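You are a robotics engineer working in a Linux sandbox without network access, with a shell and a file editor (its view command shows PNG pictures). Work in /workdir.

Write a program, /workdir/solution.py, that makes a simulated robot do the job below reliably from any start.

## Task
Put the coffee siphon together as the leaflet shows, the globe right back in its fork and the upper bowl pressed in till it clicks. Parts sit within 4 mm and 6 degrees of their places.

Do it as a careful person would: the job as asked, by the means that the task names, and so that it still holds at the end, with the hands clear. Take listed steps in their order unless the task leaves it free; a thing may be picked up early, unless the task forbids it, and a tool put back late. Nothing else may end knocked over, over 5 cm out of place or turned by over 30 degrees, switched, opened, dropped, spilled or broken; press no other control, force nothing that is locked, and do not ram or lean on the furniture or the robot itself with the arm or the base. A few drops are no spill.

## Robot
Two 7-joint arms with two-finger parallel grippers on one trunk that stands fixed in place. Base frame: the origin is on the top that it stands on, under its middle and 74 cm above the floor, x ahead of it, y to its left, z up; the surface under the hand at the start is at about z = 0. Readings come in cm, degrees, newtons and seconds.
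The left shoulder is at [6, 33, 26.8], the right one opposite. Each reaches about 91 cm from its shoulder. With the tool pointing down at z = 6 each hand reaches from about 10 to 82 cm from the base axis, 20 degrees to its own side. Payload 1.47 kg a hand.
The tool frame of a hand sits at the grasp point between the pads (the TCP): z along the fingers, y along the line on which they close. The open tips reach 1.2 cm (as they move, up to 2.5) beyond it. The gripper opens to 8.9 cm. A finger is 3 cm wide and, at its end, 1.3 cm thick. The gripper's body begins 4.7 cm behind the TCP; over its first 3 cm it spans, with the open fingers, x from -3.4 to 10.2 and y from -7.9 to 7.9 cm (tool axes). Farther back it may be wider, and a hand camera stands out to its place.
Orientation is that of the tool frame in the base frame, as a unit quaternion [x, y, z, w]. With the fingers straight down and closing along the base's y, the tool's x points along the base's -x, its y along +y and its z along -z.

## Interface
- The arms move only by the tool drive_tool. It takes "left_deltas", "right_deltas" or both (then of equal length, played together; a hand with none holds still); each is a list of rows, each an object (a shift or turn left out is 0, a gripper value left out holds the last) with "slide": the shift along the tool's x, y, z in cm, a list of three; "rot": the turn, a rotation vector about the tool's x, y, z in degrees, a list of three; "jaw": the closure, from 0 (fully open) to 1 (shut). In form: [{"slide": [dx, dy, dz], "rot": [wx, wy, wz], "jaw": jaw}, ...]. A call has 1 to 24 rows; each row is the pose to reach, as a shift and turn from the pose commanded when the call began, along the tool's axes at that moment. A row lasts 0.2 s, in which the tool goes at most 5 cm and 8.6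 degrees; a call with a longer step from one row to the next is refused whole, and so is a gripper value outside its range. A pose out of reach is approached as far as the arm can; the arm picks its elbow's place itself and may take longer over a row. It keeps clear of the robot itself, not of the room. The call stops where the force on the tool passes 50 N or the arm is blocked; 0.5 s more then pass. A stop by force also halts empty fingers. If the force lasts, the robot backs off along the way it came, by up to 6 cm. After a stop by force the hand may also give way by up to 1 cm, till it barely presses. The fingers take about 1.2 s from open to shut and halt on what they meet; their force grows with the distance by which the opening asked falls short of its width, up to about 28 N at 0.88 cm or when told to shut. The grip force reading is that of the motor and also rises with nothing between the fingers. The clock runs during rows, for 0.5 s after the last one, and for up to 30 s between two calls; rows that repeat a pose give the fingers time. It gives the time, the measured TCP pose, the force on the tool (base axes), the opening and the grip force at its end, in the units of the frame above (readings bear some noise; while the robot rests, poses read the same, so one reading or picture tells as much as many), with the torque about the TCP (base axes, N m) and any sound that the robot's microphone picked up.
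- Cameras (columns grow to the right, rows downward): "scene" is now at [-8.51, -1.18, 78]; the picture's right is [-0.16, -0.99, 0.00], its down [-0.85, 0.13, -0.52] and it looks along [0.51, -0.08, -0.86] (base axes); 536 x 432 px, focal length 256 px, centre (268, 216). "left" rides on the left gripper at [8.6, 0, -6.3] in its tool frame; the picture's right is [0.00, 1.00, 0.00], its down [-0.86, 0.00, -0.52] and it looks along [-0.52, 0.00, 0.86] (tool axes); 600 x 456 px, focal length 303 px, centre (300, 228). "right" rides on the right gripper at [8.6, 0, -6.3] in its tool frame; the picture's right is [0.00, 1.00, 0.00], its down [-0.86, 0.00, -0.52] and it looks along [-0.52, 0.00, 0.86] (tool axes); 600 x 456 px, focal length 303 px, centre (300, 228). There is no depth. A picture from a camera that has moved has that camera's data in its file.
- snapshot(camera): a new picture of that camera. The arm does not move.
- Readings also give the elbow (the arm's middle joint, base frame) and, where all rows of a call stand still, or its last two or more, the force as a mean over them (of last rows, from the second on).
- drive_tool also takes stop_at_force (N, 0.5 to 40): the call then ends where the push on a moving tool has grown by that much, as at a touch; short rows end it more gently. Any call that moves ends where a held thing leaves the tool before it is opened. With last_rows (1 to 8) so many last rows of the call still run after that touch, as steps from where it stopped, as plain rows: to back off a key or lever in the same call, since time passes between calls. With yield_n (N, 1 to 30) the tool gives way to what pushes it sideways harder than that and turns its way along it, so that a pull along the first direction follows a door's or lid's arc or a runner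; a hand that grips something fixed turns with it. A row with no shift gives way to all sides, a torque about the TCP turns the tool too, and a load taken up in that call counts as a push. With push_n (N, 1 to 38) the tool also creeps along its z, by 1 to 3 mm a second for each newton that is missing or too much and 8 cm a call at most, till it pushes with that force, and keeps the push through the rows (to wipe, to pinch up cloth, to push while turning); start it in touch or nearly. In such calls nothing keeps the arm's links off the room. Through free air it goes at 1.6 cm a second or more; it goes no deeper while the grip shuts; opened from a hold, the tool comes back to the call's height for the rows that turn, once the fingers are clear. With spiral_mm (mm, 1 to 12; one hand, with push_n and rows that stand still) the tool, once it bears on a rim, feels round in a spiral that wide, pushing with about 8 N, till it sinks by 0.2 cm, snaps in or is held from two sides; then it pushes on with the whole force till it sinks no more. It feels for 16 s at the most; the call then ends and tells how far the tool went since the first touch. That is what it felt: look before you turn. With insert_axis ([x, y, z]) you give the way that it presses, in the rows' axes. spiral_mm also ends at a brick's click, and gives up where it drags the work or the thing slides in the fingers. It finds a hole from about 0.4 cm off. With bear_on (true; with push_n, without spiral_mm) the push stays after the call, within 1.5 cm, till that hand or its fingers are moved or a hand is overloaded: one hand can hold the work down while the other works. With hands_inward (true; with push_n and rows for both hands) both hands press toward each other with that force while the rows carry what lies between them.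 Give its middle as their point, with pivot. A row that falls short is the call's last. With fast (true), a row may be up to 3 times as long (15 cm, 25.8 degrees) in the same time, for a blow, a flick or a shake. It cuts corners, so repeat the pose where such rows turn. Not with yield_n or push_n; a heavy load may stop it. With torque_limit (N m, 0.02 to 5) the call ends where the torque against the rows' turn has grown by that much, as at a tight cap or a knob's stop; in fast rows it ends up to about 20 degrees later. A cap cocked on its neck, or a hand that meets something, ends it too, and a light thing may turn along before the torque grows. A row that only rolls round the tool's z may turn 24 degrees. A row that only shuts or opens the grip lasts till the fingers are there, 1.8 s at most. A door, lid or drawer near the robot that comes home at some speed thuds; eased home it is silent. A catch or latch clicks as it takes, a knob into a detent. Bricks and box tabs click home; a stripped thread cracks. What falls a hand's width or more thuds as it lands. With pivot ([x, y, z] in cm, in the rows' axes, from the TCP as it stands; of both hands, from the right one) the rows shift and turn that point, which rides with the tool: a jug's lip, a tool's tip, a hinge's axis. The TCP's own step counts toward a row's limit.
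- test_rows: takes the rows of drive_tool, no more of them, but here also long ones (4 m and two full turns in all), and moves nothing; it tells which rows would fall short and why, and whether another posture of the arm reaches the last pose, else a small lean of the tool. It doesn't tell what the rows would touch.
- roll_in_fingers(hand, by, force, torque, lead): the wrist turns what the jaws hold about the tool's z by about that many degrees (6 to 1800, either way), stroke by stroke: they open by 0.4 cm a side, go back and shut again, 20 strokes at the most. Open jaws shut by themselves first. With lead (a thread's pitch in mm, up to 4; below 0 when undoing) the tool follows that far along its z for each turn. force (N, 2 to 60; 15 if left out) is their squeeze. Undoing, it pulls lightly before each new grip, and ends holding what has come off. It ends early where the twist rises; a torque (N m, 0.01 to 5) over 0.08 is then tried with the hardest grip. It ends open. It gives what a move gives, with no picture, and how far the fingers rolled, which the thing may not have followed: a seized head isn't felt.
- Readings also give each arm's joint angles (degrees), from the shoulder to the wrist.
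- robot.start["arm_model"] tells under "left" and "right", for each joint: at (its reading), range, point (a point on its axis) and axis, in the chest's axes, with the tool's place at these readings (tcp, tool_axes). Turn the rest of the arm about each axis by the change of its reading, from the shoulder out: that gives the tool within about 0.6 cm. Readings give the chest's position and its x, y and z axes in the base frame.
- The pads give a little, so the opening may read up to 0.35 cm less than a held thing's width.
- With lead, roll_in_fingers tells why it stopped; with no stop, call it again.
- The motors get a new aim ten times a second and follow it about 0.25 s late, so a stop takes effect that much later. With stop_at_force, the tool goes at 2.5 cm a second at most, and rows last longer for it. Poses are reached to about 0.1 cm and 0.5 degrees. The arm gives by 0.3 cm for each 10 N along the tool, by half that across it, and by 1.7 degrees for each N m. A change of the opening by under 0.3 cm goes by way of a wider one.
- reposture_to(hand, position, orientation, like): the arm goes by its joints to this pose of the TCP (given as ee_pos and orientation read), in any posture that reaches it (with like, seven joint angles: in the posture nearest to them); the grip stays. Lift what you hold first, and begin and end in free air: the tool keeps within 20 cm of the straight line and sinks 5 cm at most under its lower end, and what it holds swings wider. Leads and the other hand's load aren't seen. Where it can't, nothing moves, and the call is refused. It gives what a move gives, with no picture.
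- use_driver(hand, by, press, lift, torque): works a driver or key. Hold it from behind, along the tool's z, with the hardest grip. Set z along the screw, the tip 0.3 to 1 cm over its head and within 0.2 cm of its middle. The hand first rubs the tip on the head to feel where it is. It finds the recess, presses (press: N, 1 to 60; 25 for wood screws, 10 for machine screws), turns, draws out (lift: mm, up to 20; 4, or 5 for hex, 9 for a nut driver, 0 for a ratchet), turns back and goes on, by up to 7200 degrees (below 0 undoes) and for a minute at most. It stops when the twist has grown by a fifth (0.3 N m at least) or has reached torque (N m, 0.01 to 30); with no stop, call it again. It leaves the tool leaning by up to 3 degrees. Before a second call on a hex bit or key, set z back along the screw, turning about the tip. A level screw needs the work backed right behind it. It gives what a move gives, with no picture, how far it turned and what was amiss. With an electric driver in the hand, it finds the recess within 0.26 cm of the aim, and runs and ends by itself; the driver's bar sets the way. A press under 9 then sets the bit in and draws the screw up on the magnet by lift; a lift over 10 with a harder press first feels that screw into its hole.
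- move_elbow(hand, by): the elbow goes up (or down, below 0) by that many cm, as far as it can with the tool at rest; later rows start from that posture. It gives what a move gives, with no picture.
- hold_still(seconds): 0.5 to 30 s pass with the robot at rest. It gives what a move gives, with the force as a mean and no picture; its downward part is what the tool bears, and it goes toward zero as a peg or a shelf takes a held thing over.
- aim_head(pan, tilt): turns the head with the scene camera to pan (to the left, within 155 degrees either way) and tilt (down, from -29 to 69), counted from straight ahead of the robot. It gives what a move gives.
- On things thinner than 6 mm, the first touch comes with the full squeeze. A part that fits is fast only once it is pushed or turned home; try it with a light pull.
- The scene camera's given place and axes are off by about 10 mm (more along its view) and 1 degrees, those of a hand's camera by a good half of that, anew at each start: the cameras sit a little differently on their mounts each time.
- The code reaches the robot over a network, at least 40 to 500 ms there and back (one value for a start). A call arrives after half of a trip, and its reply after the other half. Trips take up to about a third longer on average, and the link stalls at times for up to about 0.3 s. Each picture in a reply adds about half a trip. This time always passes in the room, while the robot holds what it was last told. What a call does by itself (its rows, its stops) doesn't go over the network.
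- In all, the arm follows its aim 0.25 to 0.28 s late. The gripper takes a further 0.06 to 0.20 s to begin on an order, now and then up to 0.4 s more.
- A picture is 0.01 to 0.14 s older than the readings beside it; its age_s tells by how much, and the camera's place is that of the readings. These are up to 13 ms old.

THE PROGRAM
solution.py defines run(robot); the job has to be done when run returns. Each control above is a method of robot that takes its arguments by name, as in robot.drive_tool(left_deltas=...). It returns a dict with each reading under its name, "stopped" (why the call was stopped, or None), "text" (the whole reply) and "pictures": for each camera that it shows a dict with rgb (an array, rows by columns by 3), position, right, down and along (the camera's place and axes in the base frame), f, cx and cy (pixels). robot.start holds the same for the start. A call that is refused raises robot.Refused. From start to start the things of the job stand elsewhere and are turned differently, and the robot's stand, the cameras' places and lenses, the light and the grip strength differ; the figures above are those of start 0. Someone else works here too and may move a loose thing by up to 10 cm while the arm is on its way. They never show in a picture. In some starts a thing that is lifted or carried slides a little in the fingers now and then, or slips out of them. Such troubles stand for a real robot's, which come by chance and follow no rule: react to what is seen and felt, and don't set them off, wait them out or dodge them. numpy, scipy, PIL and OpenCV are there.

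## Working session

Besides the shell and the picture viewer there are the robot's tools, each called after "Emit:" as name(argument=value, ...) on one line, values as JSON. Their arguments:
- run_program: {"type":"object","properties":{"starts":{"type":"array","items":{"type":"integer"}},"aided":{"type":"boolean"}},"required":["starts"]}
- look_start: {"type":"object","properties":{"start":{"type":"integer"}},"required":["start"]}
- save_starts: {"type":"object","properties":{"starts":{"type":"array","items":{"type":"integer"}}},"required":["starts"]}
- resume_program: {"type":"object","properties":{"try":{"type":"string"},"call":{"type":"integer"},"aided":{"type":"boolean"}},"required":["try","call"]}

Start 0 reads:
time_s: 0.0
left_ee_pos: [50.55, 1.02, 31.44]
left_orientation: [0.0, 1.0, 0.0, 0.0]
left_force: [-0.3, -0.7, -0.6]
left_moment: [-0.02, -0.04, 0.0]
left_gripper_width: 8.89
left_grip_force: 0.0
left_joint angles: [17.6, 14.9, 21.5, 85.2, -5.5, 81.0, -140.7]
left_elbow: [16.88, 27.28, 53.96]
right_ee_pos: [38.67, -31.02, 34.75]
right_orientation: [0.0, 1.0, 0.0, 0.0]
right_force: [-0.4, 0.0, -0.1]
right_moment: [-0.04, -0.02, 0.01]
right_gripper_width: 8.87
right_grip_force: 0.0
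right_joint angles: [78.0, -52.2, -44.5, 121.7, -34.1, 99.0, -139.1]
right_elbow: [5.42, -54.46, 47.94]
chest position: [0.01, -0.0, 26.8]
chest axes: [[1.0, 0.0, 0.0], [0.0, 1.0, 0.0], [0.0, 0.0, 1.0]]
head pan, tilt: [-8.9, 58.8]
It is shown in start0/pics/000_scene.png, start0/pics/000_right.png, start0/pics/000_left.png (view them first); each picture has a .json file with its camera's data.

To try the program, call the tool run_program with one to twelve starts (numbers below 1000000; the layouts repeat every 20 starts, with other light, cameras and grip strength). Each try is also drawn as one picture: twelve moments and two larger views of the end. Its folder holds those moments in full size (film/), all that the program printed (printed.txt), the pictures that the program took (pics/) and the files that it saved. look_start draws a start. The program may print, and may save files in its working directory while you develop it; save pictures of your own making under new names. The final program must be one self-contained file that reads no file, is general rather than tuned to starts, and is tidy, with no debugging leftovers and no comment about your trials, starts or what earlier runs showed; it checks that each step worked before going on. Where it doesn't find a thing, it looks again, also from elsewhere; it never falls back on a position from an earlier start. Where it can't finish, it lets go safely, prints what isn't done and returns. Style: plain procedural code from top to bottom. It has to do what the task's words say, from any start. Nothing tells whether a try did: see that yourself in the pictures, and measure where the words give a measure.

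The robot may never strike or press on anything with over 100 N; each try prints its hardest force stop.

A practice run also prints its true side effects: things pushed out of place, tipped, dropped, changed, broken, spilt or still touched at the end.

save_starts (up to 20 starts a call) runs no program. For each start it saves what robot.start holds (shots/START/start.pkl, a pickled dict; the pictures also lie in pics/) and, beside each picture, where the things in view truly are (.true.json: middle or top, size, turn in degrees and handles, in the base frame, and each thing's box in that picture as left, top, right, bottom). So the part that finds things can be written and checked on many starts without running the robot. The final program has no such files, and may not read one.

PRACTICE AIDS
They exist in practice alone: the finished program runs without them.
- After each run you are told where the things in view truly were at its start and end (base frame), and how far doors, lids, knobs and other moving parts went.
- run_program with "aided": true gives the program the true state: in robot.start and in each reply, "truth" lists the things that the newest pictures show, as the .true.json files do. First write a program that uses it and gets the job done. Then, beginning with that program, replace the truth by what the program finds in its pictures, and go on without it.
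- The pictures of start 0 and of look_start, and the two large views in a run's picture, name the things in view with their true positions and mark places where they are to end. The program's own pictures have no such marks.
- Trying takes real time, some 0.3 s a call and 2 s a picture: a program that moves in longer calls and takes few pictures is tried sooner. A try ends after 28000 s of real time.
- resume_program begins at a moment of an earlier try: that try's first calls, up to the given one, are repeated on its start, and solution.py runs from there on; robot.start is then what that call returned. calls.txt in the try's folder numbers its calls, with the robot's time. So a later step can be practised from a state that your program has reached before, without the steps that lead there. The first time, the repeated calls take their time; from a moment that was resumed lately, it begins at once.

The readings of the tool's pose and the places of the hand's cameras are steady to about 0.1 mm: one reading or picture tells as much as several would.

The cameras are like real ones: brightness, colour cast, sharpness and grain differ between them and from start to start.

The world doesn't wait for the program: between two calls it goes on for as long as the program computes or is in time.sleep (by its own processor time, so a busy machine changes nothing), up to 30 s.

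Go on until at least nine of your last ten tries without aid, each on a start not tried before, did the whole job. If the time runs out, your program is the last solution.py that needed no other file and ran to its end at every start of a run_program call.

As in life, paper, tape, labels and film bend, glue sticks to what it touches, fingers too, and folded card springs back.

```bash
cd /workdir; ls -laR . | head -60; cat start0/pics/*.json
```

```text
.:
total 16
drwxr-xr-x  4 agent agent 4096 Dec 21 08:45 .
drwxr-xr-x 22 root  root  4096 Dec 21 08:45 ..
drwxr-xr-x  2 agent agent 4096 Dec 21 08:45 pics
drwxr-xr-x  3 agent agent 4096 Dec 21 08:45 start0

./pics:
total 8
drwxr-xr-x 2 agent agent 4096 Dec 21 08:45 .
drwxr-xr-x 4 agent agent 4096 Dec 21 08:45 ..

./start0:
total 12
drwxr-xr-x 3 agent agent 4096 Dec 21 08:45 .
drwxr-xr-x 4 agent agent 4096 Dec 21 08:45 ..
drwxr-xr-x 2 agent agent 4096 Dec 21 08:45 pics

./start0/pics:
total 920
drwxr-xr-x 2 agent agent   4096 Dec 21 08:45 .
drwxr-xr-x 3 agent agent   4096 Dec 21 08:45 ..
-rw-r--r-- 1 agent agent    193 Jan  1  1970 000_left.json
-rw-r--r-- 1 agent agent 282473 Jan  1  1970 000_left.png
-rw-r--r-- 1 agent agent    194 Jan  1  1970 000_right.json
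-rw-r--r-- 1 agent agent 359423 Jan  1  1970 000_right.png
-rw-r--r-- 1 agent agent    193 Jan  1  1970 000_scene.json
-rw-r--r-- 1 agent agent 276316 Jan  1  1970 000_scene.png
{"position": [41.91, 1.11, 37.85], "right": [-0.0001, 1.0, -0.0008], "down": [0.8553, 0.0005, 0.5183], "along": [0.5183, -0.0007, -0.8553], "f": 303.0, "cx": 300.0, "cy": 228.0, "age_s": 0.108}{"position": [29.98, -30.96, 40.99], "right": [0.0003, 1.0, -0.0008], "down": [0.8552, 0.0002, 0.5184], "along": [0.5184, -0.0008, -0.8552], "f": 303.0, "cx": 300.0, "cy": 228.0, "age_s": 0.129}{"position": [-8.51, -1.18, 78.0], "right": [-0.1554, -0.9878, 0.0], "down": [-0.8454, 0.133, -0.5173], "along": [0.511, -0.0804, -0.8558], "f": 256.1, "cx": 268.0, "cy": 216.0, "age_s": 0.127}
```

View /workdir/start0/pics/000_scene.png

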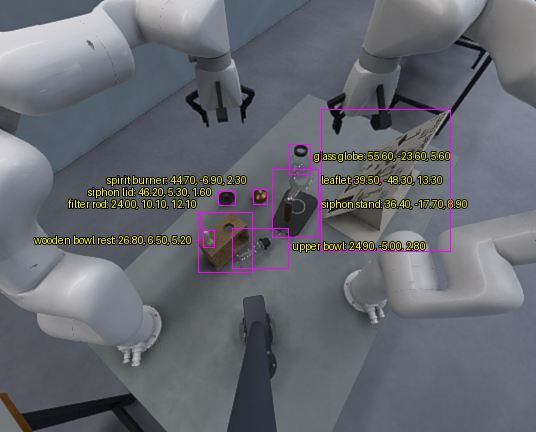

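View /workdir/start0/pics/000_right.png

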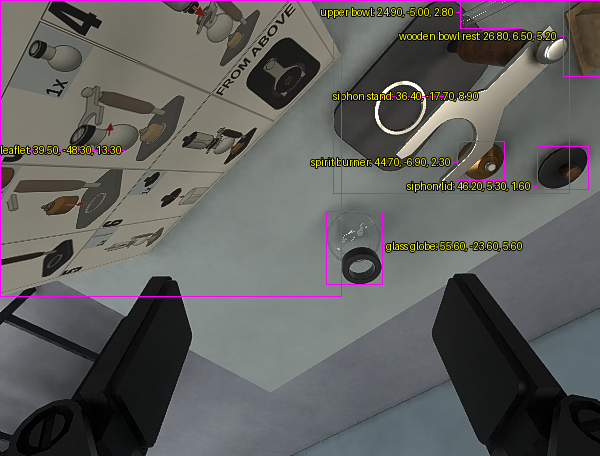

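View /workdir/start0/pics/000_left.png

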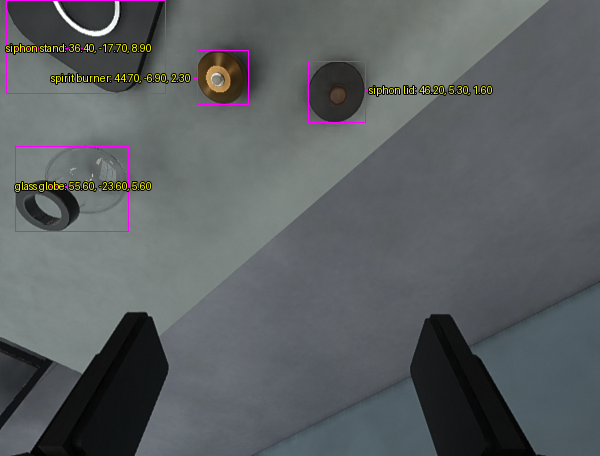

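Emit:
save_starts(starts=[0,1,2,3,4,5,6,7,8,9,10,11,12,13,14,15,16,17,18,19])

```text
shots/0: start.pkl, pics/000_scene.true.json, pics/000_right.true.json, pics/000_left.true.json
shots/1: start.pkl, pics/000_scene.true.json, pics/000_right.true.json, pics/000_left.true.json
shots/2: start.pkl, pics/000_scene.true.json, pics/000_right.true.json, pics/000_left.true.json
shots/3: start.pkl, pics/000_scene.true.json, pics/000_right.true.json, pics/000_left.true.json
shots/4: start.pkl, pics/000_scene.true.json, pics/000_right.true.json, pics/000_left.true.json
shots/5: start.pkl, pics/000_scene.true.json, pics/000_right.true.json, pics/000_left.true.json
shots/6: start.pkl, pics/000_scene.true.json, pics/000_right.true.json, pics/000_left.true.json
shots/7: start.pkl, pics/000_scene.true.json, pics/000_right.true.json, pics/000_left.true.json
shots/8: start.pkl, pics/000_scene.true.json, pics/000_right.true.json, pics/000_left.true.json
shots/9: start.pkl, pics/000_scene.true.json, pics/000_right.true.json, pics/000_left.true.json
shots/10: start.pkl, pics/000_scene.true.json, pics/000_right.true.json, pics/000_left.true.json
shots/11: start.pkl, pics/000_scene.true.json, pics/000_right.true.json, pics/000_left.true.json
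shots/12: start.pkl, pics/000_scene.true.json, pics/000_right.true.json, pics/000_left.true.json
shots/13: start.pkl, pics/000_scene.true.json, pics/000_right.true.json, pics/000_left.true.json
shots/14: start.pkl, pics/000_scene.true.json, pics/000_right.true.json, pics/000_left.true.json
shots/15: start.pkl, pics/000_scene.true.json, pics/000_right.true.json, pics/000_left.true.json
shots/16: start.pkl, pics/000_scene.true.json, pics/000_right.true.json, pics/000_left.true.json
shots/17: start.pkl, pics/000_scene.true.json, pics/000_right.true.json, pics/000_left.true.json
shots/18: start.pkl, pics/000_scene.true.json, pics/000_right.true.json, pics/000_left.true.json
shots/19: start.pkl, pics/000_scene.true.json, pics/000_right.true.json, pics/000_left.true.json
```

Emit:
look_start(start=1)

```text
time_s: 0.0
left_ee_pos: [46.3, 1.08, 30.04]
left_orientation: [0.0, 1.0, 0.0, 0.0]
left_force: [-0.2, 0.1, -0.2]
left_moment: [-0.01, 0.01, 0.0]
left_gripper_width: 8.89
left_grip_force: 0.2
left_joint angles: [27.8, 6.9, 11.3, 96.9, -1.4, 76.4, -140.6]
left_elbow: [13.04, 28.22, 55.02]
right_ee_pos: [43.98, -44.67, 37.01]
right_orientation: [0.0, 1.0, 0.0, 0.0]
right_force: [-0.5, 0.1, -0.9]
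right_moment: [0.01, -0.04, -0.01]
right_gripper_width: 8.88
right_grip_force: 0.0
right_joint angles: [-54.2, -18.1, 30.5, 109.1, 9.0, 86.7, 154.5]
right_elbow: [5.18, -27.69, 56.11]
chest position: [-0.02, 0.01, 26.82]
chest axes: [[1.0, 0.0, 0.0], [0.0, 1.0, 0.0], [0.0, 0.0, 1.0]]
head pan, tilt: [-22.0, 56.2]
pictures: runs/002_start1/pics/000_scene.png, runs/002_start1/pics/000_right.png, runs/002_start1/pics/000_left.png
```

```bash
cd /workdir; ls shots/0 shots/0/pics; cat shots/0/pics/000_scene.true.json; echo; python3 -c "
import pickle
d=pickle.load(open('shots/0/start.pkl','rb'))
for k,v in d.items():
    if k=='pictures':
        print(k,{c:{a:(b.shape if hasattr(b,'shape') and b.ndim>1 else b) for a,b in p.items()} for c,p in v.items()})
    else: print(k,v)
"; nproc; free -g; python3 -V; pip list 2>/dev/null
```

```text
shots/0:
pics
start.pkl

shots/0/pics:
000_left.json
000_left.png
000_left.true.json
000_right.json
000_right.png
000_right.true.json
000_scene.json
000_scene.png
000_scene.true.json
{"time_s": 0.0, "things": [{"name": "siphon stand", "centre": [36.4, -17.7, 8.9], "size": [12.6, 18.4, 17.7], "yaw": 53.0, "tilt": 0, "foot_top_z": [0.0, 17.7], "box": [272, 169, 318, 237]}, {"name": "spirit burner", "centre": [44.7, -6.9, 2.3], "size": [5.0, 5.0, 4.6], "yaw": 21.0, "tilt": 0, "foot_top_z": [0.0, 4.6], "box": [253, 189, 267, 204]}, {"name": "glass globe", "centre": [55.6, -23.6, 5.6], "size": [8.0, 8.0, 11.2], "yaw": 129.0, "tilt": 0, "foot_top_z": [0.0, 11.2], "box": [289, 144, 310, 174]}, {"name": "filter rod", "centre": [24.0, 10.1, 12.1], "size": [2.1, 2.1, 12.3], "yaw": 128.0, "tilt": 0, "foot_top_z": [5.9, 18.2], "box": [203, 230, 214, 247]}, {"name": "siphon lid", "centre": [46.2, 5.3, 1.6], "size": [6.2, 6.2, 3.1], "yaw": 172.0, "tilt":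 0, "foot_top_z": [0.0, 3.1], "box": [218, 191, 235, 205]}, {"name": "upper bowl", "centre": [24.9, -5.0, 2.8], "size": [6.0, 6.0, 19.5], "yaw": -155.0, "tilt": 86, "foot_top_z": [-0.9, 6.5], "box": [232, 228, 288, 268]}, {"name": "leaflet", "centre": [39.5, -48.3, 13.3], "size": [42.0, 19.3, 26.5], "yaw": 133.0, "tilt": 0, "foot_top_z": [0.0, 26.5], "box": [321, 109, 450, 251]}, {"name": "wooden bowl rest", "centre": [26.8, 6.5, 5.2], "size": [15.2, 8.0, 10.4], "yaw": 128.0, "tilt": 0, "foot_top_z": [0.0, 10.4], "box": [198, 212, 252, 272]}]}
stopped None
text time_s: 0.0
left_ee_pos: [50.55, 1.02, 31.44]
left_orientation: [0.0, 1.0, 0.0, 0.0]
left_force: [-0.3, -0.7, -0.6]
left_moment: [-0.02, -0.04, 0.0]
left_gripper_width: 8.89
left_grip_force: 0.0
left_joint angles: [17.6, 14.9, 21.5, 85.2, -5.5, 81.0, -140.7]
left_elbow: [16.88, 27.28, 53.96]
right_ee_pos: [38.67, -31.02, 34.75]
right_orientation: [0.0, 1.0, 0.0, 0.0]
right_force: [-0.4, 0.0, -0.1]
right_moment: [-0.04, -0.02, 0.01]
right_gripper_width: 8.87
right_grip_force: 0.0
right_joint angles: [78.0, -52.2, -44.5, 121.7, -34.1, 99.0, -139.1]
right_elbow: [5.42, -54.46, 47.94]
chest position: [0.01, -0.0, 26.8]
chest axes: [[1.0, 0.0, 0.0], [0.0, 1.0, 0.0], [0.0, 0.0, 1.0]]
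head pan, tilt: [-8.9, 58.8]
time_s 0.0
left_ee_pos [50.55, 1.02, 31.44]
left_orientation [0.0, 1.0, 0.0, 0.0]
left_force [-0.3, -0.7, -0.6]
left_moment [-0.02, -0.04, 0.0]
left_gripper_width 8.89
left_grip_force 0.0
left_joint angles [17.6, 14.9, 21.5, 85.2, -5.5, 81.0, -140.7]
left_elbow [16.88, 27.28, 53.96]
right_ee_pos [38.67, -31.02, 34.75]
right_orientation [0.0, 1.0, 0.0, 0.0]
right_force [-0.4, 0.0, -0.1]
right_moment [-0.04, -0.02, 0.01]
right_gripper_width 8.87
right_grip_force 0.0
right_joint angles [78.0, -52.2, -44.5, 121.7, -34.1, 99.0, -139.1]
right_elbow [5.42, -54.46, 47.94]
chest position [0.01, -0.0, 26.8]
chest axes [[1.0, 0.0, 0.0], [0.0, 1.0, 0.0], [0.0, 0.0, 1.0]]
head pan, tilt [-8.9, 58.8]
pictures {'scene': {'position': array([-8.51, -1.18, 78.  ]), 'right': array([-0.1554, -0.9878,  0.    ]), 'down': array([-0.8454,  0.133 , -0.5173]), 'along': array([ 0.511 , -0.0804, -0.8558]), 'f': 256.1, 'cx': 268.0, 'cy': 216.0, 'age_s': 0.127, 'rgb': (432, 536, 3)}, 'right': {'position': array([ 29.98, -30.96,  40.99]), 'right': array([ 3.e-04,  1.e+00, -8.e-04]), 'down': array([8.552e-01, 2.000e-04, 5.184e-01]), 'along': array([ 5.184e-01, -8.000e-04, -8.552e-01]), 'f': 303.0, 'cx': 300.0, 'cy': 228.0, 'age_s': 0.129, 'rgb': (456, 600, 3)}, 'left': {'position': array([41.91,  1.11, 37.85]), 'right': array([-1.e-04,  1.e+00, -8.e-04]), 'down': array([8.553e-01, 5.000e-04, 5.183e-01]), 'along': array([ 5.183e-01, -7.000e-04, -8.553e-01]), 'f': 303.0, 'cx': 300.0, 'cy': 228.0, 'age_s': 0.108, 'rgb': (456, 600, 3)}}
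arm_model {'left': {'at': [17.57, 14.87, 21.54, 85.18, -5.48, 80.97, -140.69], 'range': [[-175.0, 175.0], [-116.0, 118.0], [-175.0, 175.0], [-3.0, 181.0], [-175.0, 175.0], [-95.0, 178.0], [-175.0, 175.0]], 'point': [[6.0, 33.0, 0.0], [6.0, 33.0, 0.0], [13.17, 30.73, 28.32], [17.09, 27.47, 27.07], [44.67, 5.84, 29.32], [44.67, 5.84, 29.32], [50.55, 1.03, 19.62]], 'axis': [[0.0, 0.0, -1.0], [0.3018, 0.9534, 0.0], [-0.2447, 0.0775, -0.9665], [0.619, 0.7797, -0.0942], [-0.7642, 0.6257, 0.1568], [0.6335, 0.7737, 0.0], [-0.0001, 0.0001, 1.0]], 'slides': [False, False, False, False, False, False, False], 'tcp': [50.55, 1.03, 4.64], 'tool_axes': [[-1.0, 0.0, -0.0001], [0.0, 1.0, -0.0001], [0.0001, -0.0001, -1.0]]}, 'right': {'at': [77.96, -52.19, -44.49, 121.74, -34.11, 99.02, -139.13], 'range': [[-175.0, 175.0], [-116.0, 118.0], [-175.0, 175.0], [-3.0, 181.0], [-175.0, 175.0], [-95.0, 178.0], [-175.0, 175.0]], 'point': [[6.0, -33.0, 0.0], [6.0, -33.0, 0.0], [1.17, -55.64, 17.97], [5.25, -54.16, 20.92], [32.92, -35.98, 32.63], [32.92, -35.98, 32.63], [38.67, -31.01, 22.93]], 'axis': [[0.0, 0.0, 1.0], [-0.978, 0.2086, 0.0], [-0.1648, -0.7727, 0.613], [-0.6081, 0.5689, 0.5537], [0.7471, 0.6459, 0.1568], [-0.654, 0.7565, -0.0001], [0.0001, -0.0001, -1.0]], 'slides': [False, False, False, False, False, False, False], 'tcp': [38.67, -31.02, 7.95], 'tool_axes': [[-1.0, 0.0004, -0.0001], [0.0004, 1.0, -0.0001], [0.0001, -0.0001, -1.0]]}}
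2
               total        used        free      shared  buff/cache   available
Mem:               3           0           3           0           0           3
Swap:              0           0           0
Python 3.13.15
```

View /workdir/runs/002_start1/pics/000_scene.png

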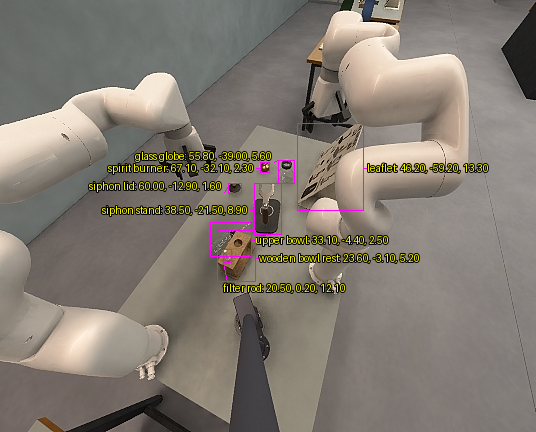

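View /workdir/runs/002_start1/pics/000_right.png

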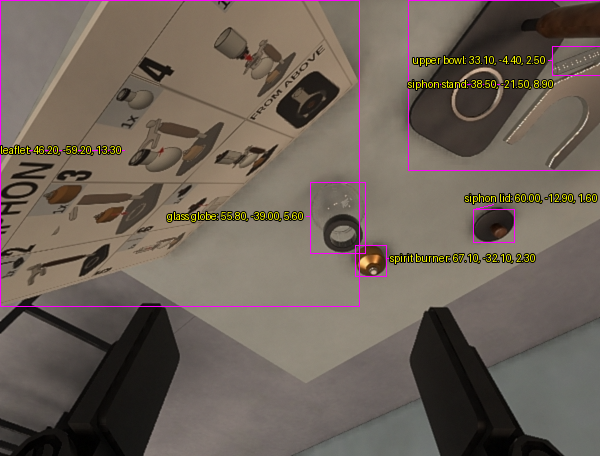

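```bash
cd /workdir; cat > tab.py <<'E'
import json,pickle,glob
for s in range(20):
    T={}
    for c in ['scene','left','right']:
        for t in json.load(open(f'shots/{s}/pics/000_{c}.true.json'))['things']: T[t['name']]=t
    d=pickle.load(open(f'shots/{s}/start.pkl','rb'))
    print(s,'L',d['left_ee_pos'],'R',d['right_ee_pos'],d['head pan, tilt'],d['chest position'], d['pictures']['scene']['position'], d['arm_model']['left']['point'][0], d['pictures']['left']['f'])
    for n in sorted(T):
        t=T[n]; print('    %-18s'%n,t['centre'],t['size'],t['yaw'],t['tilt'],t['foot_top_z'],{k:v for k,v in t.items() if k not in('name','centre','size','yaw','tilt','foot_top_z','box')})
E
python3 tab.py; python3 -c "
import numpy,scipy,cv2,PIL;print(numpy.__version__,scipy.__version__,cv2.__version__,PIL.__version__)
import importlib
for m in ['matplotlib','sklearn','torch','skimage','numba','mujoco']:
    try: importlib.import_module(m); print(m,'ok')
    except Exception as e: print(m,'no')
"; which gcc cc g++
```

```text
0 L [50.55, 1.02, 31.44] R [38.67, -31.02, 34.75] [-8.9, 58.8] [0.01, -0.0, 26.8] [-8.51 -1.18 78.  ] [6.0, 33.0, 0.0] 303.0
    filter rod         [24.0, 10.1, 12.1] [2.1, 2.1, 12.3] 128.0 0 [5.9, 18.2] {}
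    glass globe        [55.6, -23.6, 5.6] [8.0, 8.0, 11.2] 129.0 0 [0.0, 11.2] {}
    leaflet            [39.5, -48.3, 13.3] [42.0, 19.3, 26.5] 133.0 0 [0.0, 26.5] {}
    siphon lid         [46.2, 5.3, 1.6] [6.2, 6.2, 3.1] 172.0 0 [0.0, 3.1] {}
    siphon stand       [36.4, -17.7, 8.9] [12.6, 18.4, 17.7] 53.0 0 [0.0, 17.7] {}
    spirit burner      [44.7, -6.9, 2.3] [5.0, 5.0, 4.6] 21.0 0 [0.0, 4.6] {}
    upper bowl         [24.9, -5.0, 2.8] [6.0, 6.0, 19.5] -155.0 86 [-0.9, 6.5] {}
    wooden bowl rest   [26.8, 6.5, 5.2] [15.2, 8.0, 10.4] 128.0 0 [0.0, 10.4] {}
1 L [46.3, 1.08, 30.04] R [43.98, -44.67, 37.01] [-22.0, 56.2] [-0.02, 0.01, 26.82] [-8.66 -2.97 78.36] [6.0, 33.0, 0.0] 303.0
    filter rod         [20.5, 0.2, 12.1] [2.1, 2.1, 12.3] 133.0 0 [5.9, 18.2] {}
    glass globe        [55.8, -39.0, 5.6] [8.0, 8.0, 11.2] 57.0 0 [0.0, 11.2] {}
    leaflet            [46.2, -59.2, 13.3] [42.0, 19.3, 26.5] 133.0 0 [0.0, 26.5] {}
    siphon lid         [60.0, -12.9, 1.6] [6.2, 6.2, 3.1] -176.0 0 [0.0, 3.1] {}
    siphon stand       [38.5, -21.5, 8.9] [12.6, 18.4, 17.7] 65.0 0 [0.0, 17.7] {}
    spirit burner      [67.1, -32.1, 2.3] [5.0, 5.0, 4.6] 18.0 0 [0.0, 4.6] {}
    upper bowl         [33.1, -4.4, 2.5] [6.0, 6.0, 19.5] -154.0 79 [-2.3, 7.3] {}
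    wooden bowl rest   [23.6, -3.1, 5.2] [15.2, 8.0, 10.4] 133.0 0 [0.0, 10.4] {}
2 L [46.26, 0.13, 27.29] R [42.57, -47.9, 30.99] [-1.7, 59.2] [0.0, -0.0, 26.79] [-8.48 -0.22 77.95] [6.0, 33.0, 0.0] 303.0
    filter rod         [32.7, 17.6, 12.1] [2.1, 2.1, 12.3] 100.0 0 [5.9, 18.2] {}
    glass globe        [58.3, -31.6, 5.6] [8.0, 8.0, 11.2] -59.0 0 [0.0, 11.2] {}
    leaflet            [44.4, -52.3, 13.3] [42.0, 19.3, 26.5] 137.0 0 [0.0, 26.5] {}
    siphon lid         [16.7, 10.0, 1.6] [6.2, 6.2, 3.1] 85.0 0 [0.0, 3.1] {}
    siphon stand       [33.3, -14.4, 8.9] [12.6, 18.4, 17.7] 122.0 0 [0.0, 17.7] {}
    spirit burner      [62.9, -15.2, 2.3] [5.0, 5.0, 4.6] -23.0 0 [0.0, 4.6] {}
    upper bowl         [56.8, -2.8, 2.5] [6.0, 6.0, 19.5] 35.0 79 [-3.0, 8.0] {}
    wooden bowl rest   [33.5, 13.2, 5.2] [15.2, 8.0, 10.4] 100.0 0 [0.0, 10.4] {}
3 L [38.72, -5.82, 30.7] R [33.87, -52.48, 32.05] [-11.0, 56.3] [-0.01, 0.0, 26.79] [-8.23 -1.51 78.34] [6.0, 33.0, 0.0] 303.0
    filter rod         [23.8, 13.8, 12.1] [2.1, 2.1, 12.3] 123.0 0 [5.9, 18.2] {}
    glass globe        [53.1, -31.2, 5.6] [8.0, 8.0, 11.2] -174.0 0 [0.0, 11.2] {}
    leaflet            [39.1, -55.4, 13.3] [42.0, 19.3, 26.5] 133.0 0 [0.0, 26.5] {}
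    siphon lid         [49.6, -18.5, 1.6] [6.2, 6.2, 3.1] 59.0 0 [0.0, 3.1] {}
    siphon stand       [35.9, -24.0, 8.9] [12.6, 18.4, 17.7] -144.0 0 [0.0, 17.7] {}
    spirit burner      [37.9, -3.2, 2.3] [5.0, 5.0, 4.6] -56.0 0 [0.0, 4.6] {}
    upper bowl         [33.6, -0.8, 2.5] [6.0, 6.0, 19.5] -34.0 79 [-3.4, 8.5] {}
    wooden bowl rest   [26.2, 10.1, 5.2] [15.2, 8.0, 10.4] 123.0 0 [0.0, 10.4] {}
4 L [39.02, 3.29, 29.38] R [38.12, -26.21, 30.22] [-8.9, 59.9] [-0.01, -0.01, 26.8] [-8.66 -1.15 77.85] [6.0, 33.0, 0.0] 303.0
    filter rod         [26.4, 7.0, 12.1] [2.1, 2.1, 12.3] 111.0 0 [5.9, 18.2] {}
    glass globe        [56.1, -16.7, 5.6] [8.0, 8.0, 11.2] -74.0 0 [0.0, 11.2] {}
    leaflet            [46.0, -56.8, 13.3] [42.0, 19.3, 26.5] 124.0 0 [0.0, 26.5] {}
    siphon lid         [50.2, -5.5, 1.6] [6.2, 6.2, 3.1] -142.0 0 [0.0, 3.1] {}
    siphon stand       [34.7, -14.9, 8.9] [12.6, 18.4, 17.7] 115.0 0 [0.0, 17.7] {}
    spirit burner      [64.6, -27.0, 2.3] [5.0, 5.0, 4.6] -76.0 0 [0.0, 4.6] {}
    upper bowl         [22.8, -5.8, 2.5] [6.0, 6.0, 19.5] -168.0 79 [-3.0, 8.0] {}
    wooden bowl rest   [28.0, 2.8, 5.2] [15.2, 8.0, 10.4] 111.0 0 [0.0, 10.4] {}
5 L [46.28, -0.53, 29.72] R [43.91, -44.52, 31.32] [-10.5, 57.2] [-0.01, -0.01, 26.8] [-8.34 -1.43 78.22] [6.0, 33.0, 0.0] 303.0
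    filter rod         [18.1, 3.1, 12.1] [2.1, 2.1, 12.3] 145.0 0 [5.9, 18.2] {}
    glass globe        [58.2, -20.8, 5.6] [8.0, 8.0, 11.2] -48.0 0 [0.0, 11.2] {}
    leaflet            [44.3, -52.6, 13.3] [42.0, 19.3, 26.5] 132.0 0 [0.0, 26.5] {}
    siphon lid         [43.6, 0.8, 1.6] [6.2, 6.2, 3.1] 9.0 0 [0.0, 3.1] {}
    siphon stand       [36.1, -18.5, 8.9] [12.6, 18.4, 17.7] 134.0 0 [0.0, 17.7] {}
    spirit burner      [48.4, -28.6, 2.3] [5.0, 5.0, 4.6] -76.0 0 [0.0, 4.6] {}
    upper bowl         [28.7, -6.8, 2.5] [6.0, 6.0, 19.5] -40.0 79 [-2.6, 7.7] {}
    wooden bowl rest   [21.7, 0.6, 5.2] [15.2, 8.0, 10.4] 145.0 0 [0.0, 10.4] {}
6 L [31.7, 4.57, 37.89] R [43.53, -42.12, 34.94] [-7.5, 61.9] [0.01, 0.01, 26.8] [-8.91 -0.94 77.6 ] [6.0, 33.0, 0.0] 303.0
    filter rod         [8.6, 9.6, 12.1] [2.1, 2.1, 12.3] 134.0 0 [5.9, 18.2] {}
    glass globe        [47.5, -24.1, 5.6] [8.0, 8.0, 11.2] 114.0 0 [0.0, 11.2] {}
    leaflet            [41.3, -53.1, 13.3] [42.0, 19.3, 26.5] 147.0 0 [0.0, 26.5] {}
    siphon lid         [26.2, 10.3, 1.6] [6.2, 6.2, 3.1] -106.0 0 [0.0, 3.1] {}
    siphon stand       [22.3, -10.8, 8.9] [12.6, 18.4, 17.7] 43.0 0 [0.0, 17.7] {}
    spirit burner      [42.0, -15.9, 2.3] [5.0, 5.0, 4.6] -124.0 0 [0.0, 4.6] {}
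    upper bowl         [38.5, -1.2, 2.5] [6.0, 6.0, 19.5] -49.0 79 [-2.3, 7.3] {}
    wooden bowl rest   [11.7, 6.3, 5.2] [15.2, 8.0, 10.4] 134.0 0 [0.0, 10.4] {}
7 L [38.29, 8.16, 31.97] R [47.34, -39.55, 28.0] [-4.5, 69.4] [-0.0, -0.01, 26.8] [-9.98 -0.47 76.74] [6.0, 33.0, 0.0] 303.0
    filter rod         [28.2, -31.4, 12.1] [2.1, 2.1, 12.3] -69.0 0 [5.9, 18.2] {}
    glass globe        [23.9, 4.9, 5.6] [8.0, 8.0, 11.2] -122.0 0 [0.0, 11.2] {}
    leaflet            [48.7, 14.0, 13.3] [42.0, 19.3, 26.5] -95.0 0 [0.0, 26.5] {}
    siphon lid         [7.9, 8.9, 1.6] [6.2, 6.2, 3.1] 170.0 0 [0.0, 3.1] {}
    siphon stand       [6.2, -12.5, 8.9] [12.6, 18.4, 17.7] 88.0 0 [0.0, 17.7] {}
    spirit burner      [7.1, 19.9, 2.3] [5.0, 5.0, 4.6] 50.0 0 [0.0, 4.6] {}
    upper bowl         [25.3, -7.9, 2.5] [6.0, 6.0, 19.5] -129.0 79 [-2.3, 7.3] {}
    wooden bowl rest   [26.6, -27.2, 5.2] [15.2, 8.0, 10.4] -69.0 0 [0.0, 10.4] {}
8 L [38.68, 6.04, 31.6] R [38.25, -26.08, 29.4] [-6.7, 60.5] [0.01, -0.01, 26.8] [-8.7  -0.86 77.79] [6.0, 33.0, 0.0] 303.0
    filter rod         [16.9, 15.5, 12.1] [2.1, 2.1, 12.3] 162.0 0 [5.9, 18.2] {}
    glass globe        [48.7, -28.3, 5.6] [8.0, 8.0, 11.2] 116.0 0 [0.0, 11.2] {}
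    leaflet            [38.9, -53.0, 13.3] [42.0, 19.3, 26.5] 126.0 0 [0.0, 26.5] {}
    siphon lid         [43.8, 10.1, 1.6] [6.2, 6.2, 3.1] -56.0 0 [0.0, 3.1] {}
    siphon stand       [34.5, -13.4, 8.9] [12.6, 18.4, 17.7] 15.0 0 [0.0, 17.7] {}
    spirit burner      [60.8, -10.5, 2.3] [5.0, 5.0, 4.6] -169.0 0 [0.0, 4.6] {}
    upper bowl         [22.0, 6.9, 2.7] [6.0, 6.0, 19.5] -28.0 82 [-1.7, 7.0] {}
    wooden bowl rest   [21.2, 14.1, 5.2] [15.2, 8.0, 10.4] 162.0 0 [0.0, 10.4] {}
9 L [38.82, 4.99, 27.77] R [48.76, -41.98, 27.14] [-0.8, 58.9] [-0.0, 0.01, 26.78] [-8.43 -0.11 77.99] [6.0, 33.0, 0.0] 303.0
    filter rod         [16.9, 3.3, 12.1] [2.1, 2.1, 12.3] 147.0 0 [5.9, 18.2] {}
    glass globe        [62.1, -22.5, 5.6] [8.0, 8.0, 11.2] 45.0 0 [0.0, 11.2] {}
    leaflet            [48.2, -58.9, 13.3] [42.0, 19.3, 26.5] 121.0 0 [0.0, 26.5] {}
    siphon lid         [47.8, 4.1, 1.6] [6.2, 6.2, 3.1] -124.0 0 [0.0, 3.1] {}
    siphon stand       [39.2, -18.0, 8.9] [12.6, 18.4, 17.7] -138.0 0 [0.0, 17.7] {}
    spirit burner      [56.7, -7.4, 2.3] [5.0, 5.0, 4.6] 84.0 0 [0.0, 4.6] {}
    upper bowl         [25.1, 5.4, 2.7] [6.0, 6.0, 19.5] 104.0 82 [-1.7, 7.0] {}
    wooden bowl rest   [20.6, 0.8, 5.2] [15.2, 8.0, 10.4] 147.0 0 [0.0, 10.4] {}
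10 L [31.86, 3.61, 37.89] R [49.84, -44.06, 30.88] [-9.3, 53.2] [0.01, 0.0, 26.81] [-7.81 -1.34 78.79] [6.0, 33.0, 0.0] 303.0
    filter rod         [23.9, -7.1, 12.1] [2.1, 2.1, 12.3] 153.0 0 [5.9, 18.2] {}
    glass globe        [47.2, -29.5, 5.6] [8.0, 8.0, 11.2] -42.0 0 [0.0, 11.2] {}
    leaflet            [40.5, -50.5, 13.3] [42.0, 19.3, 26.5] 129.0 0 [0.0, 26.5] {}
    siphon lid         [33.7, 2.7, 1.6] [6.2, 6.2, 3.1] -75.0 0 [0.0, 3.1] {}
    siphon stand       [56.5, -8.7, 8.9] [12.6, 18.4, 17.7] -136.0 0 [0.0, 17.7] {}
    spirit burner      [42.1, 11.4, 2.3] [5.0, 5.0, 4.6] 39.0 0 [0.0, 4.6] {}
    upper bowl         [44.8, -17.2, 2.5] [6.0, 6.0, 19.5] 59.0 79 [-3.4, 8.4] {}
    wooden bowl rest   [27.9, -9.2, 5.2] [15.2, 8.0, 10.4] 153.0 0 [0.0, 10.4] {}
11 L [37.37, 11.69, 31.34] R [37.15, -12.45, 31.72] [4.3, 59.7] [0.0, 0.01, 26.79] [-8.56  0.56 77.89] [6.0, 33.0, 0.0] 303.0
    filter rod         [25.4, 2.0, 12.1] [2.1, 2.1, 12.3] 142.0 0 [5.9, 18.2] {}
    glass globe        [48.7, -15.8, 5.6] [8.0, 8.0, 11.2] 1.0 0 [0.0, 11.2] {}
    siphon lid         [60.9, -7.1, 1.6] [6.2, 6.2, 3.1] -104.0 0 [0.0, 3.1] {}
    siphon stand       [42.1, 8.8, 8.9] [12.6, 18.4, 17.7] 26.0 0 [0.0, 17.7] {}
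    spirit burner      [64.4, -16.5, 2.3] [5.0, 5.0, 4.6] -27.0 0 [0.0, 4.6] {}
    upper bowl         [20.8, -6.9, 2.5] [6.0, 6.0, 19.5] -132.0 79 [-2.3, 7.3] {}
    wooden bowl rest   [28.9, -0.8, 5.2] [15.2, 8.0, 10.4] 142.0 0 [0.0, 10.4] {}
12 L [39.01, 3.45, 31.35] R [38.6, -40.11, 37.7] [-7.8, 58.2] [0.01, 0.0, 26.79] [-8.41 -1.03 78.09] [6.0, 33.0, 0.0] 303.0
    filter rod         [16.1, 3.9, 12.1] [2.1, 2.1, 12.3] 134.0 0 [5.9, 18.2] {}
    glass globe        [55.0, -21.1, 5.6] [8.0, 8.0, 11.2] 36.0 0 [0.0, 11.2] {}
    leaflet            [34.8, -53.9, 13.3] [42.0, 19.3, 26.5] 140.0 0 [0.0, 26.5] {}
    siphon lid         [21.9, 15.2, 1.6] [6.2, 6.2, 3.1] -50.0 0 [0.0, 3.1] {}
    siphon stand       [33.4, -21.8, 8.9] [12.6, 18.4, 17.7] -149.0 0 [0.0, 17.7] {}
    spirit burner      [47.1, -6.5, 2.3] [5.0, 5.0, 4.6] 84.0 0 [0.0, 4.6] {}
    upper bowl         [46.3, 6.2, 2.5] [6.0, 6.0, 19.5] -161.0 79 [-2.9, 8.0] {}
    wooden bowl rest   [19.2, 0.6, 5.2] [15.2, 8.0, 10.4] 134.0 0 [0.0, 10.4] {}
13 L [53.02, 1.44, 30.36] R [49.84, -43.86, 32.73] [-4.4, 59.8] [-0.0, -0.0, 26.8] [-8.57 -0.56 77.88] [6.0, 33.0, 0.0] 303.0
    filter rod         [17.5, -0.7, 12.1] [2.1, 2.1, 12.3] 135.0 0 [5.9, 18.2] {}
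    glass globe        [43.2, -32.7, 5.6] [8.0, 8.0, 11.2] -65.0 0 [0.0, 11.2] {}
    leaflet            [30.1, -58.0, 13.3] [42.0, 19.3, 26.5] 136.0 0 [0.0, 26.5] {}
    siphon lid         [49.5, -1.1, 1.6] [6.2, 6.2, 3.1] 70.0 0 [0.0, 3.1] {}
    siphon stand       [37.7, -13.2, 8.9] [12.6, 18.4, 17.7] -28.0 0 [0.0, 17.7] {}
    spirit burner      [57.2, -15.9, 2.3] [5.0, 5.0, 4.6] -83.0 0 [0.0, 4.6] {}
    upper bowl         [26.1, 5.0, 2.5] [6.0, 6.0, 19.5] -123.0 79 [-2.9, 8.0] {}
    wooden bowl rest   [20.7, -3.9, 5.2] [15.2, 8.0, 10.4] 135.0 0 [0.0, 10.4] {}
14 L [46.21, 2.38, 34.97] R [42.55, -35.17, 30.16] [-18.2, 53.2] [-0.0, 0.0, 26.79] [-8.12 -2.6  78.78] [6.0, 33.0, 0.0] 303.0
    filter rod         [24.3, 15.4, 12.1] [2.1, 2.1, 12.3] 143.0 0 [5.9, 18.2] {}
    glass globe        [39.0, -29.6, 5.6] [8.0, 8.0, 11.2] 142.0 0 [0.0, 11.2] {}
    leaflet            [34.5, -54.6, 13.3] [42.0, 19.3, 26.5] 138.0 0 [0.0, 26.5] {}
    siphon lid         [47.9, 3.8, 1.6] [6.2, 6.2, 3.1] 123.0 0 [0.0, 3.1] {}
    siphon stand       [38.2, -11.3, 8.9] [12.6, 18.4, 17.7] 135.0 0 [0.0, 17.7] {}
    spirit burner      [54.3, -28.7, 2.3] [5.0, 5.0, 4.6] 43.0 0 [0.0, 4.6] {}
    upper bowl         [34.6, 4.1, 2.5] [6.0, 6.0, 19.5] 144.0 79 [-2.3, 7.3] {}
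    wooden bowl rest   [28.0, 12.7, 5.2] [15.2, 8.0, 10.4] 143.0 0 [0.0, 10.4] {}
15 L [46.23, 2.13, 36.47] R [43.75, -30.66, 28.57] [-2.7, 63.0] [-0.01, 0.01, 26.81] [-9.01 -0.33 77.47] [6.0, 33.0, 0.0] 303.0
    filter rod         [15.9, 1.4, 12.1] [2.1, 2.1, 12.3] 131.0 0 [5.9, 18.2] {}
    glass globe        [57.6, -25.4, 5.6] [8.0, 8.0, 11.2] 170.0 0 [0.0, 11.2] {}
    leaflet            [36.5, -52.8, 13.3] [42.0, 19.3, 26.5] 132.0 0 [0.0, 26.5] {}
    siphon lid         [36.4, 10.9, 1.6] [6.2, 6.2, 3.1] -97.0 0 [0.0, 3.1] {}
    siphon stand       [37.8, -18.3, 8.9] [12.6, 18.4, 17.7] -43.0 0 [0.0, 17.7] {}
    spirit burner      [48.2, -6.1, 2.3] [5.0, 5.0, 4.6] -35.0 0 [0.0, 4.6] {}
    upper bowl         [13.9, -7.9, 2.8] [6.0, 6.0, 19.5] 123.0 77 [-2.3, 8.0] {}
    wooden bowl rest   [18.9, -2.0, 5.2] [15.2, 8.0, 10.4] 131.0 0 [0.0, 10.4] {}
16 L [46.26, 0.37, 33.33] R [43.66, -40.81, 36.62] [-5.3, 59.5] [0.01, -0.01, 26.8] [-8.54 -0.69 77.92] [6.0, 33.0, 0.0] 303.0
    filter rod         [20.9, 8.8, 12.1] [2.1, 2.1, 12.3] 135.0 0 [5.9, 18.2] {}
    glass globe        [44.0, -22.3, 5.6] [8.0, 8.0, 11.2] 133.0 0 [0.0, 11.2] {}
    leaflet            [35.1, -52.6, 13.3] [42.0, 19.3, 26.5] 135.0 0 [0.0, 26.5] {}
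    siphon lid         [17.2, -0.4, 1.6] [6.2, 6.2, 3.1] -135.0 0 [0.0, 3.1] {}
    siphon stand       [29.5, -15.3, 8.9] [12.6, 18.4, 17.7] 49.0 0 [0.0, 17.7] {}
    spirit burner      [62.8, -18.5, 2.3] [5.0, 5.0, 4.6] -177.0 0 [0.0, 4.6] {}
    upper bowl         [53.8, 4.2, 2.5] [6.0, 6.0, 19.5] 133.0 79 [-2.3, 7.3] {}
    wooden bowl rest   [24.0, 5.7, 5.2] [15.2, 8.0, 10.4] 135.0 0 [0.0, 10.4] {}
17 L [53.15, -0.73, 26.92] R [46.37, -44.93, 28.54] [-14.7, 58.9] [-0.0, 0.01, 26.8] [-8.68 -1.92 77.99] [6.0, 33.0, 0.0] 303.0
    filter rod         [16.1, 4.3, 12.1] [2.1, 2.1, 12.3] 149.0 0 [5.9, 18.2] {}
    glass globe        [47.7, -30.3, 5.6] [8.0, 8.0, 11.2] -61.0 0 [0.0, 11.2] {}
    leaflet            [38.4, -56.5, 13.3] [42.0, 19.3, 26.5] 134.0 0 [0.0, 26.5] {}
    siphon lid         [43.4, 5.0, 1.6] [6.2, 6.2, 3.1] -141.0 0 [0.0, 3.1] {}
    siphon stand       [33.0, -18.0, 8.9] [12.6, 18.4, 17.7] 169.0 0 [0.0, 17.7] {}
    spirit burner      [60.4, -25.8, 2.3] [5.0, 5.0, 4.6] -74.0 0 [0.0, 4.6] {}
    upper bowl         [52.3, 0.5, 2.5] [6.0, 6.0, 19.5] 12.0 79 [-3.0, 8.0] {}
    wooden bowl rest   [19.9, 2.0, 5.2] [15.2, 8.0, 10.4] 149.0 0 [0.0, 10.4] {}
18 L [35.88, 15.67, 36.22] R [38.08, -9.17, 30.28] [-4.8, 61.5] [0.0, -0.01, 26.79] [-8.82 -0.61 77.66] [6.0, 33.0, 0.0] 303.0
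    filter rod         [43.5, 22.1, 12.1] [2.1, 2.1, 12.3] 24.0 0 [5.9, 18.2] {}
    glass globe        [20.1, -15.3, 5.6] [8.0, 8.0, 11.2] -129.0 0 [0.0, 11.2] {}
    siphon lid         [43.7, 2.3, 1.6] [6.2, 6.2, 3.1] -148.0 0 [0.0, 3.1] {}
    siphon stand       [22.7, 9.6, 8.9] [12.6, 18.4, 17.7] 34.0 0 [0.0, 17.7] {}
    spirit burner      [13.0, 1.7, 2.3] [5.0, 5.0, 4.6] -144.0 0 [0.0, 4.6] {}
    upper bowl         [54.7, 3.2, 2.5] [6.0, 6.0, 19.5] 122.0 79 [-3.3, 8.4] {}
    wooden bowl rest   [39.5, 20.2, 5.2] [15.2, 8.0, 10.4] 24.0 0 [0.0, 10.4] {}
19 L [38.59, 6.73, 33.58] R [39.12, -31.49, 29.72] [4.3, 56.3] [0.0, 0.01, 26.79] [-8.1   0.6  78.34] [6.0, 33.0, 0.0] 303.0
    filter rod         [25.8, 8.9, 12.1] [2.1, 2.1, 12.3] 122.0 0 [5.9, 18.2] {}
    glass globe        [55.5, -26.6, 5.6] [8.0, 8.0, 11.2] 135.0 0 [0.0, 11.2] {}
    leaflet            [48.9, -60.5, 13.3] [42.0, 19.3, 26.5] 123.0 0 [0.0, 26.5] {}
    siphon lid         [31.3, 19.7, 1.6] [6.2, 6.2, 3.1] 152.0 0 [0.0, 3.1] {}
    siphon stand       [44.2, -15.3, 8.9] [12.6, 18.4, 17.7] -50.0 0 [0.0, 17.7] {}
    spirit burner      [57.0, -1.8, 2.3] [5.0, 5.0, 4.6] -104.0 0 [0.0, 4.6] {}
    upper bowl         [37.9, 0.0, 2.5] [6.0, 6.0, 19.5] 120.0 79 [-2.9, 8.0] {}
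    wooden bowl rest   [28.3, 5.1, 5.2] [15.2, 8.0, 10.4] 122.0 0 [0.0, 10.4] {}
2.3.5 1.16.1 4.12.0 12.3.0
matplotlib no
sklearn no
torch no
skimage no
numba no
mujoco okwhich: no gcc in (/usr/local/sbin:/usr/local/bin:/usr/sbin:/usr/bin:/sbin:/bin)
which: no cc in (/usr/local/sbin:/usr/local/bin:/usr/sbin:/usr/bin:/sbin:/bin)
which: no g++ in (/usr/local/sbin:/usr/local/bin:/usr/sbin:/usr/bin:/sbin:/bin)
```

```bash
mkdir -p /workdir/dev; cd /workdir; cat > dev/base.py <<'E'
import numpy as np, cv2, pickle, json
from scipy.spatial.transform import Rotation as Rot
np.set_printoptions(precision=2, suppress=True, linewidth=160)
S = {}
def unit(v):
    v=np.asarray(v,float); return v/np.linalg.norm(v)
def note(r):
    S['last']=r
    if 'truth' in r:
        tt=r['truth']['things'] if isinstance(r['truth'],dict) else r['truth']
        for t in tt: S.setdefault('truth',{})[t['name']]=t
    return r
def pose(h):
    r=S['last']
    return np.array(r[h+'_ee_pos'],float), Rot.from_quat(r[h+'_orientation']).as_matrix()
def frame(z,x):
    z=unit(z); x=np.asarray(x,float); x=unit(x-z*(x@z)); return np.column_stack([x,np.cross(z,x),z])
def down(yaw):
    a=np.radians(yaw); return frame([0,0,-1],[np.cos(a),np.sin(a),0])
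def move(robot,h,p,R=None,step=4.0,turn=7.5,jaw=None,**kw):
    for _ in range(6):
        p0,R0=pose(h)
        if R is None: R=R0
        d=R0.T@(np.asarray(p,float)-p0); w=np.degrees(Rot.from_matrix(R0.T@R).as_rotvec())
        n=max(1,int(np.ceil(max(np.linalg.norm(d)/step,np.linalg.norm(w)/turn))))
        rows=[{'slide':list(map(float,d*k/n)),'rot':list(map(float,w*k/n))} for k in range(1,min(n,24)+1)]
        if jaw is not None: rows[0]['jaw']=jaw
        r=note(robot.drive_tool(**{h+'_deltas':rows},**kw))
        if r['stopped']: print('stopped',r['stopped']); break
        if n<=24: break
    p0,R0=pose(h)
    print(h,'at',p0,'err',p0-p,np.degrees(Rot.from_matrix(R0.T@R).magnitude()).round(1),'F',r[h+'_force'],'q',r[h+'_joint angles'])
    return r
def jaw(robot,h,v):
    r=note(robot.drive_tool(**{h+'_deltas':[{'jaw':v}]}))
    print('jaw',v,r[h+'_gripper_width'],r[h+'_grip_force']); return r
CAMP=np.array([8.6,0,-6.3]); CAMR=np.array([[0,1,0],[-0.8552,0,-0.5183],[-0.5183,0,0.8552]]).T
def look_pose(cam,target,xhint):
    al=unit(np.asarray(target,float)-cam); dn=-np.asarray(xhint,float); dn=unit(dn-al*(dn@al)); rt=np.cross(dn,al)
    R=np.column_stack([rt,dn,al])@CAMR.T
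    return np.asarray(cam,float)-R@CAMP,R
def snap(robot,c,name=None):
    r=note(robot.snapshot(camera=c)); return r['pictures'][c]
def repose(robot,h,p,R,like=None):
    kw={} if like is None else {'like':[float(x) for x in like]}
    r=note(robot.reposture_to(hand=h,position=[float(x) for x in p],orientation=[float(x) for x in Rot.from_matrix(R).as_quat()],**kw))
    print('repose',h,r[h+'_ee_pos'],r[h+'_joint angles'],r['stopped']); return r
E
cat > dev/e1.py <<'E'
def run(robot):
    note(robot.start)
    print(robot.start.keys())
    print(robot.start['truth'])
    move(robot,'left',[40,25,35])
    n=np.array([np.cos(np.radians(43)),np.sin(np.radians(43)),0]); t=np.array([-n[1],n[0],0])
    c=np.array([39.5,-48.3,13.3])+n*3
    move(robot,'right',[45,-28,38],down(120))
    for off,dist,dz in [(0,30,0),(-11,20,4),(0,20,4),(11,20,4),(11,20,-4),(0,20,-4),(-11,20,-4)]:
        tg=c+t*off+[0,0,dz]-n*dz*0.4
        cam=tg+(n*np.cos(np.radians(42))+np.array([0,0,np.sin(np.radians(42))]))*dist
        p,R=look_pose(cam,tg,[0,0,-1])
        print(p)
        if p[2]<24: 
            pass
        r=move(robot,'right',p,R)
        print(r['text'] if off==0 and dz==0 else '')
        snap(robot,'right')
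E
python3 - <<'E'
exec(open('/workdir/dev/base.py').read())
n=np.array([np.cos(np.radians(43)),np.sin(np.radians(43)),0]); t=np.array([-n[1],n[0],0])
c=np.array([39.5,-48.3,13.3])+n*3
for off,dist,dz in [(0,30,0),(-11,20,4),(0,20,4),(11,20,4),(11,20,-4),(0,20,-4),(-11,20,-4)]:
    tg=c+t*off+[0,0,dz]-n*dz*0.4
    cam=tg+(n*np.cos(np.radians(42))+np.array([0,0,np.sin(np.radians(42))]))*dist
    p,R=look_pose(cam,tg,[0,0,-1]); print(cam,p,R[:,2],R[:,0])
E
```

```text
[ 58.   -31.05  33.37] [ 50.65 -37.91  29.83] [-0.21 -0.2  -0.96] [ 0.7   0.65 -0.29]
[ 58.9  -45.25  30.68] [ 51.54 -52.11  27.13] [-0.21 -0.2  -0.96] [ 0.7   0.65 -0.29]
[ 51.39 -37.21  30.68] [ 44.04 -44.06  27.13] [-0.21 -0.2  -0.96] [ 0.7   0.65 -0.29]
[ 43.89 -29.16  30.68] [ 36.54 -36.02  27.13] [-0.21 -0.2  -0.96] [ 0.7   0.65 -0.29]
[ 46.23 -26.98  22.68] [ 38.88 -33.84  19.13] [-0.21 -0.2  -0.96] [ 0.7   0.65 -0.29]
[ 53.73 -35.03  22.68] [ 46.38 -41.88  19.13] [-0.21 -0.2  -0.96] [ 0.7   0.65 -0.29]
[ 61.24 -43.07  22.68] [ 53.88 -49.93  19.13] [-0.21 -0.2  -0.96] [ 0.7   0.65 -0.29]
```

```bash
cd /workdir; cat dev/base.py dev/e1.py > solution.py
```

```text
(no output)
```

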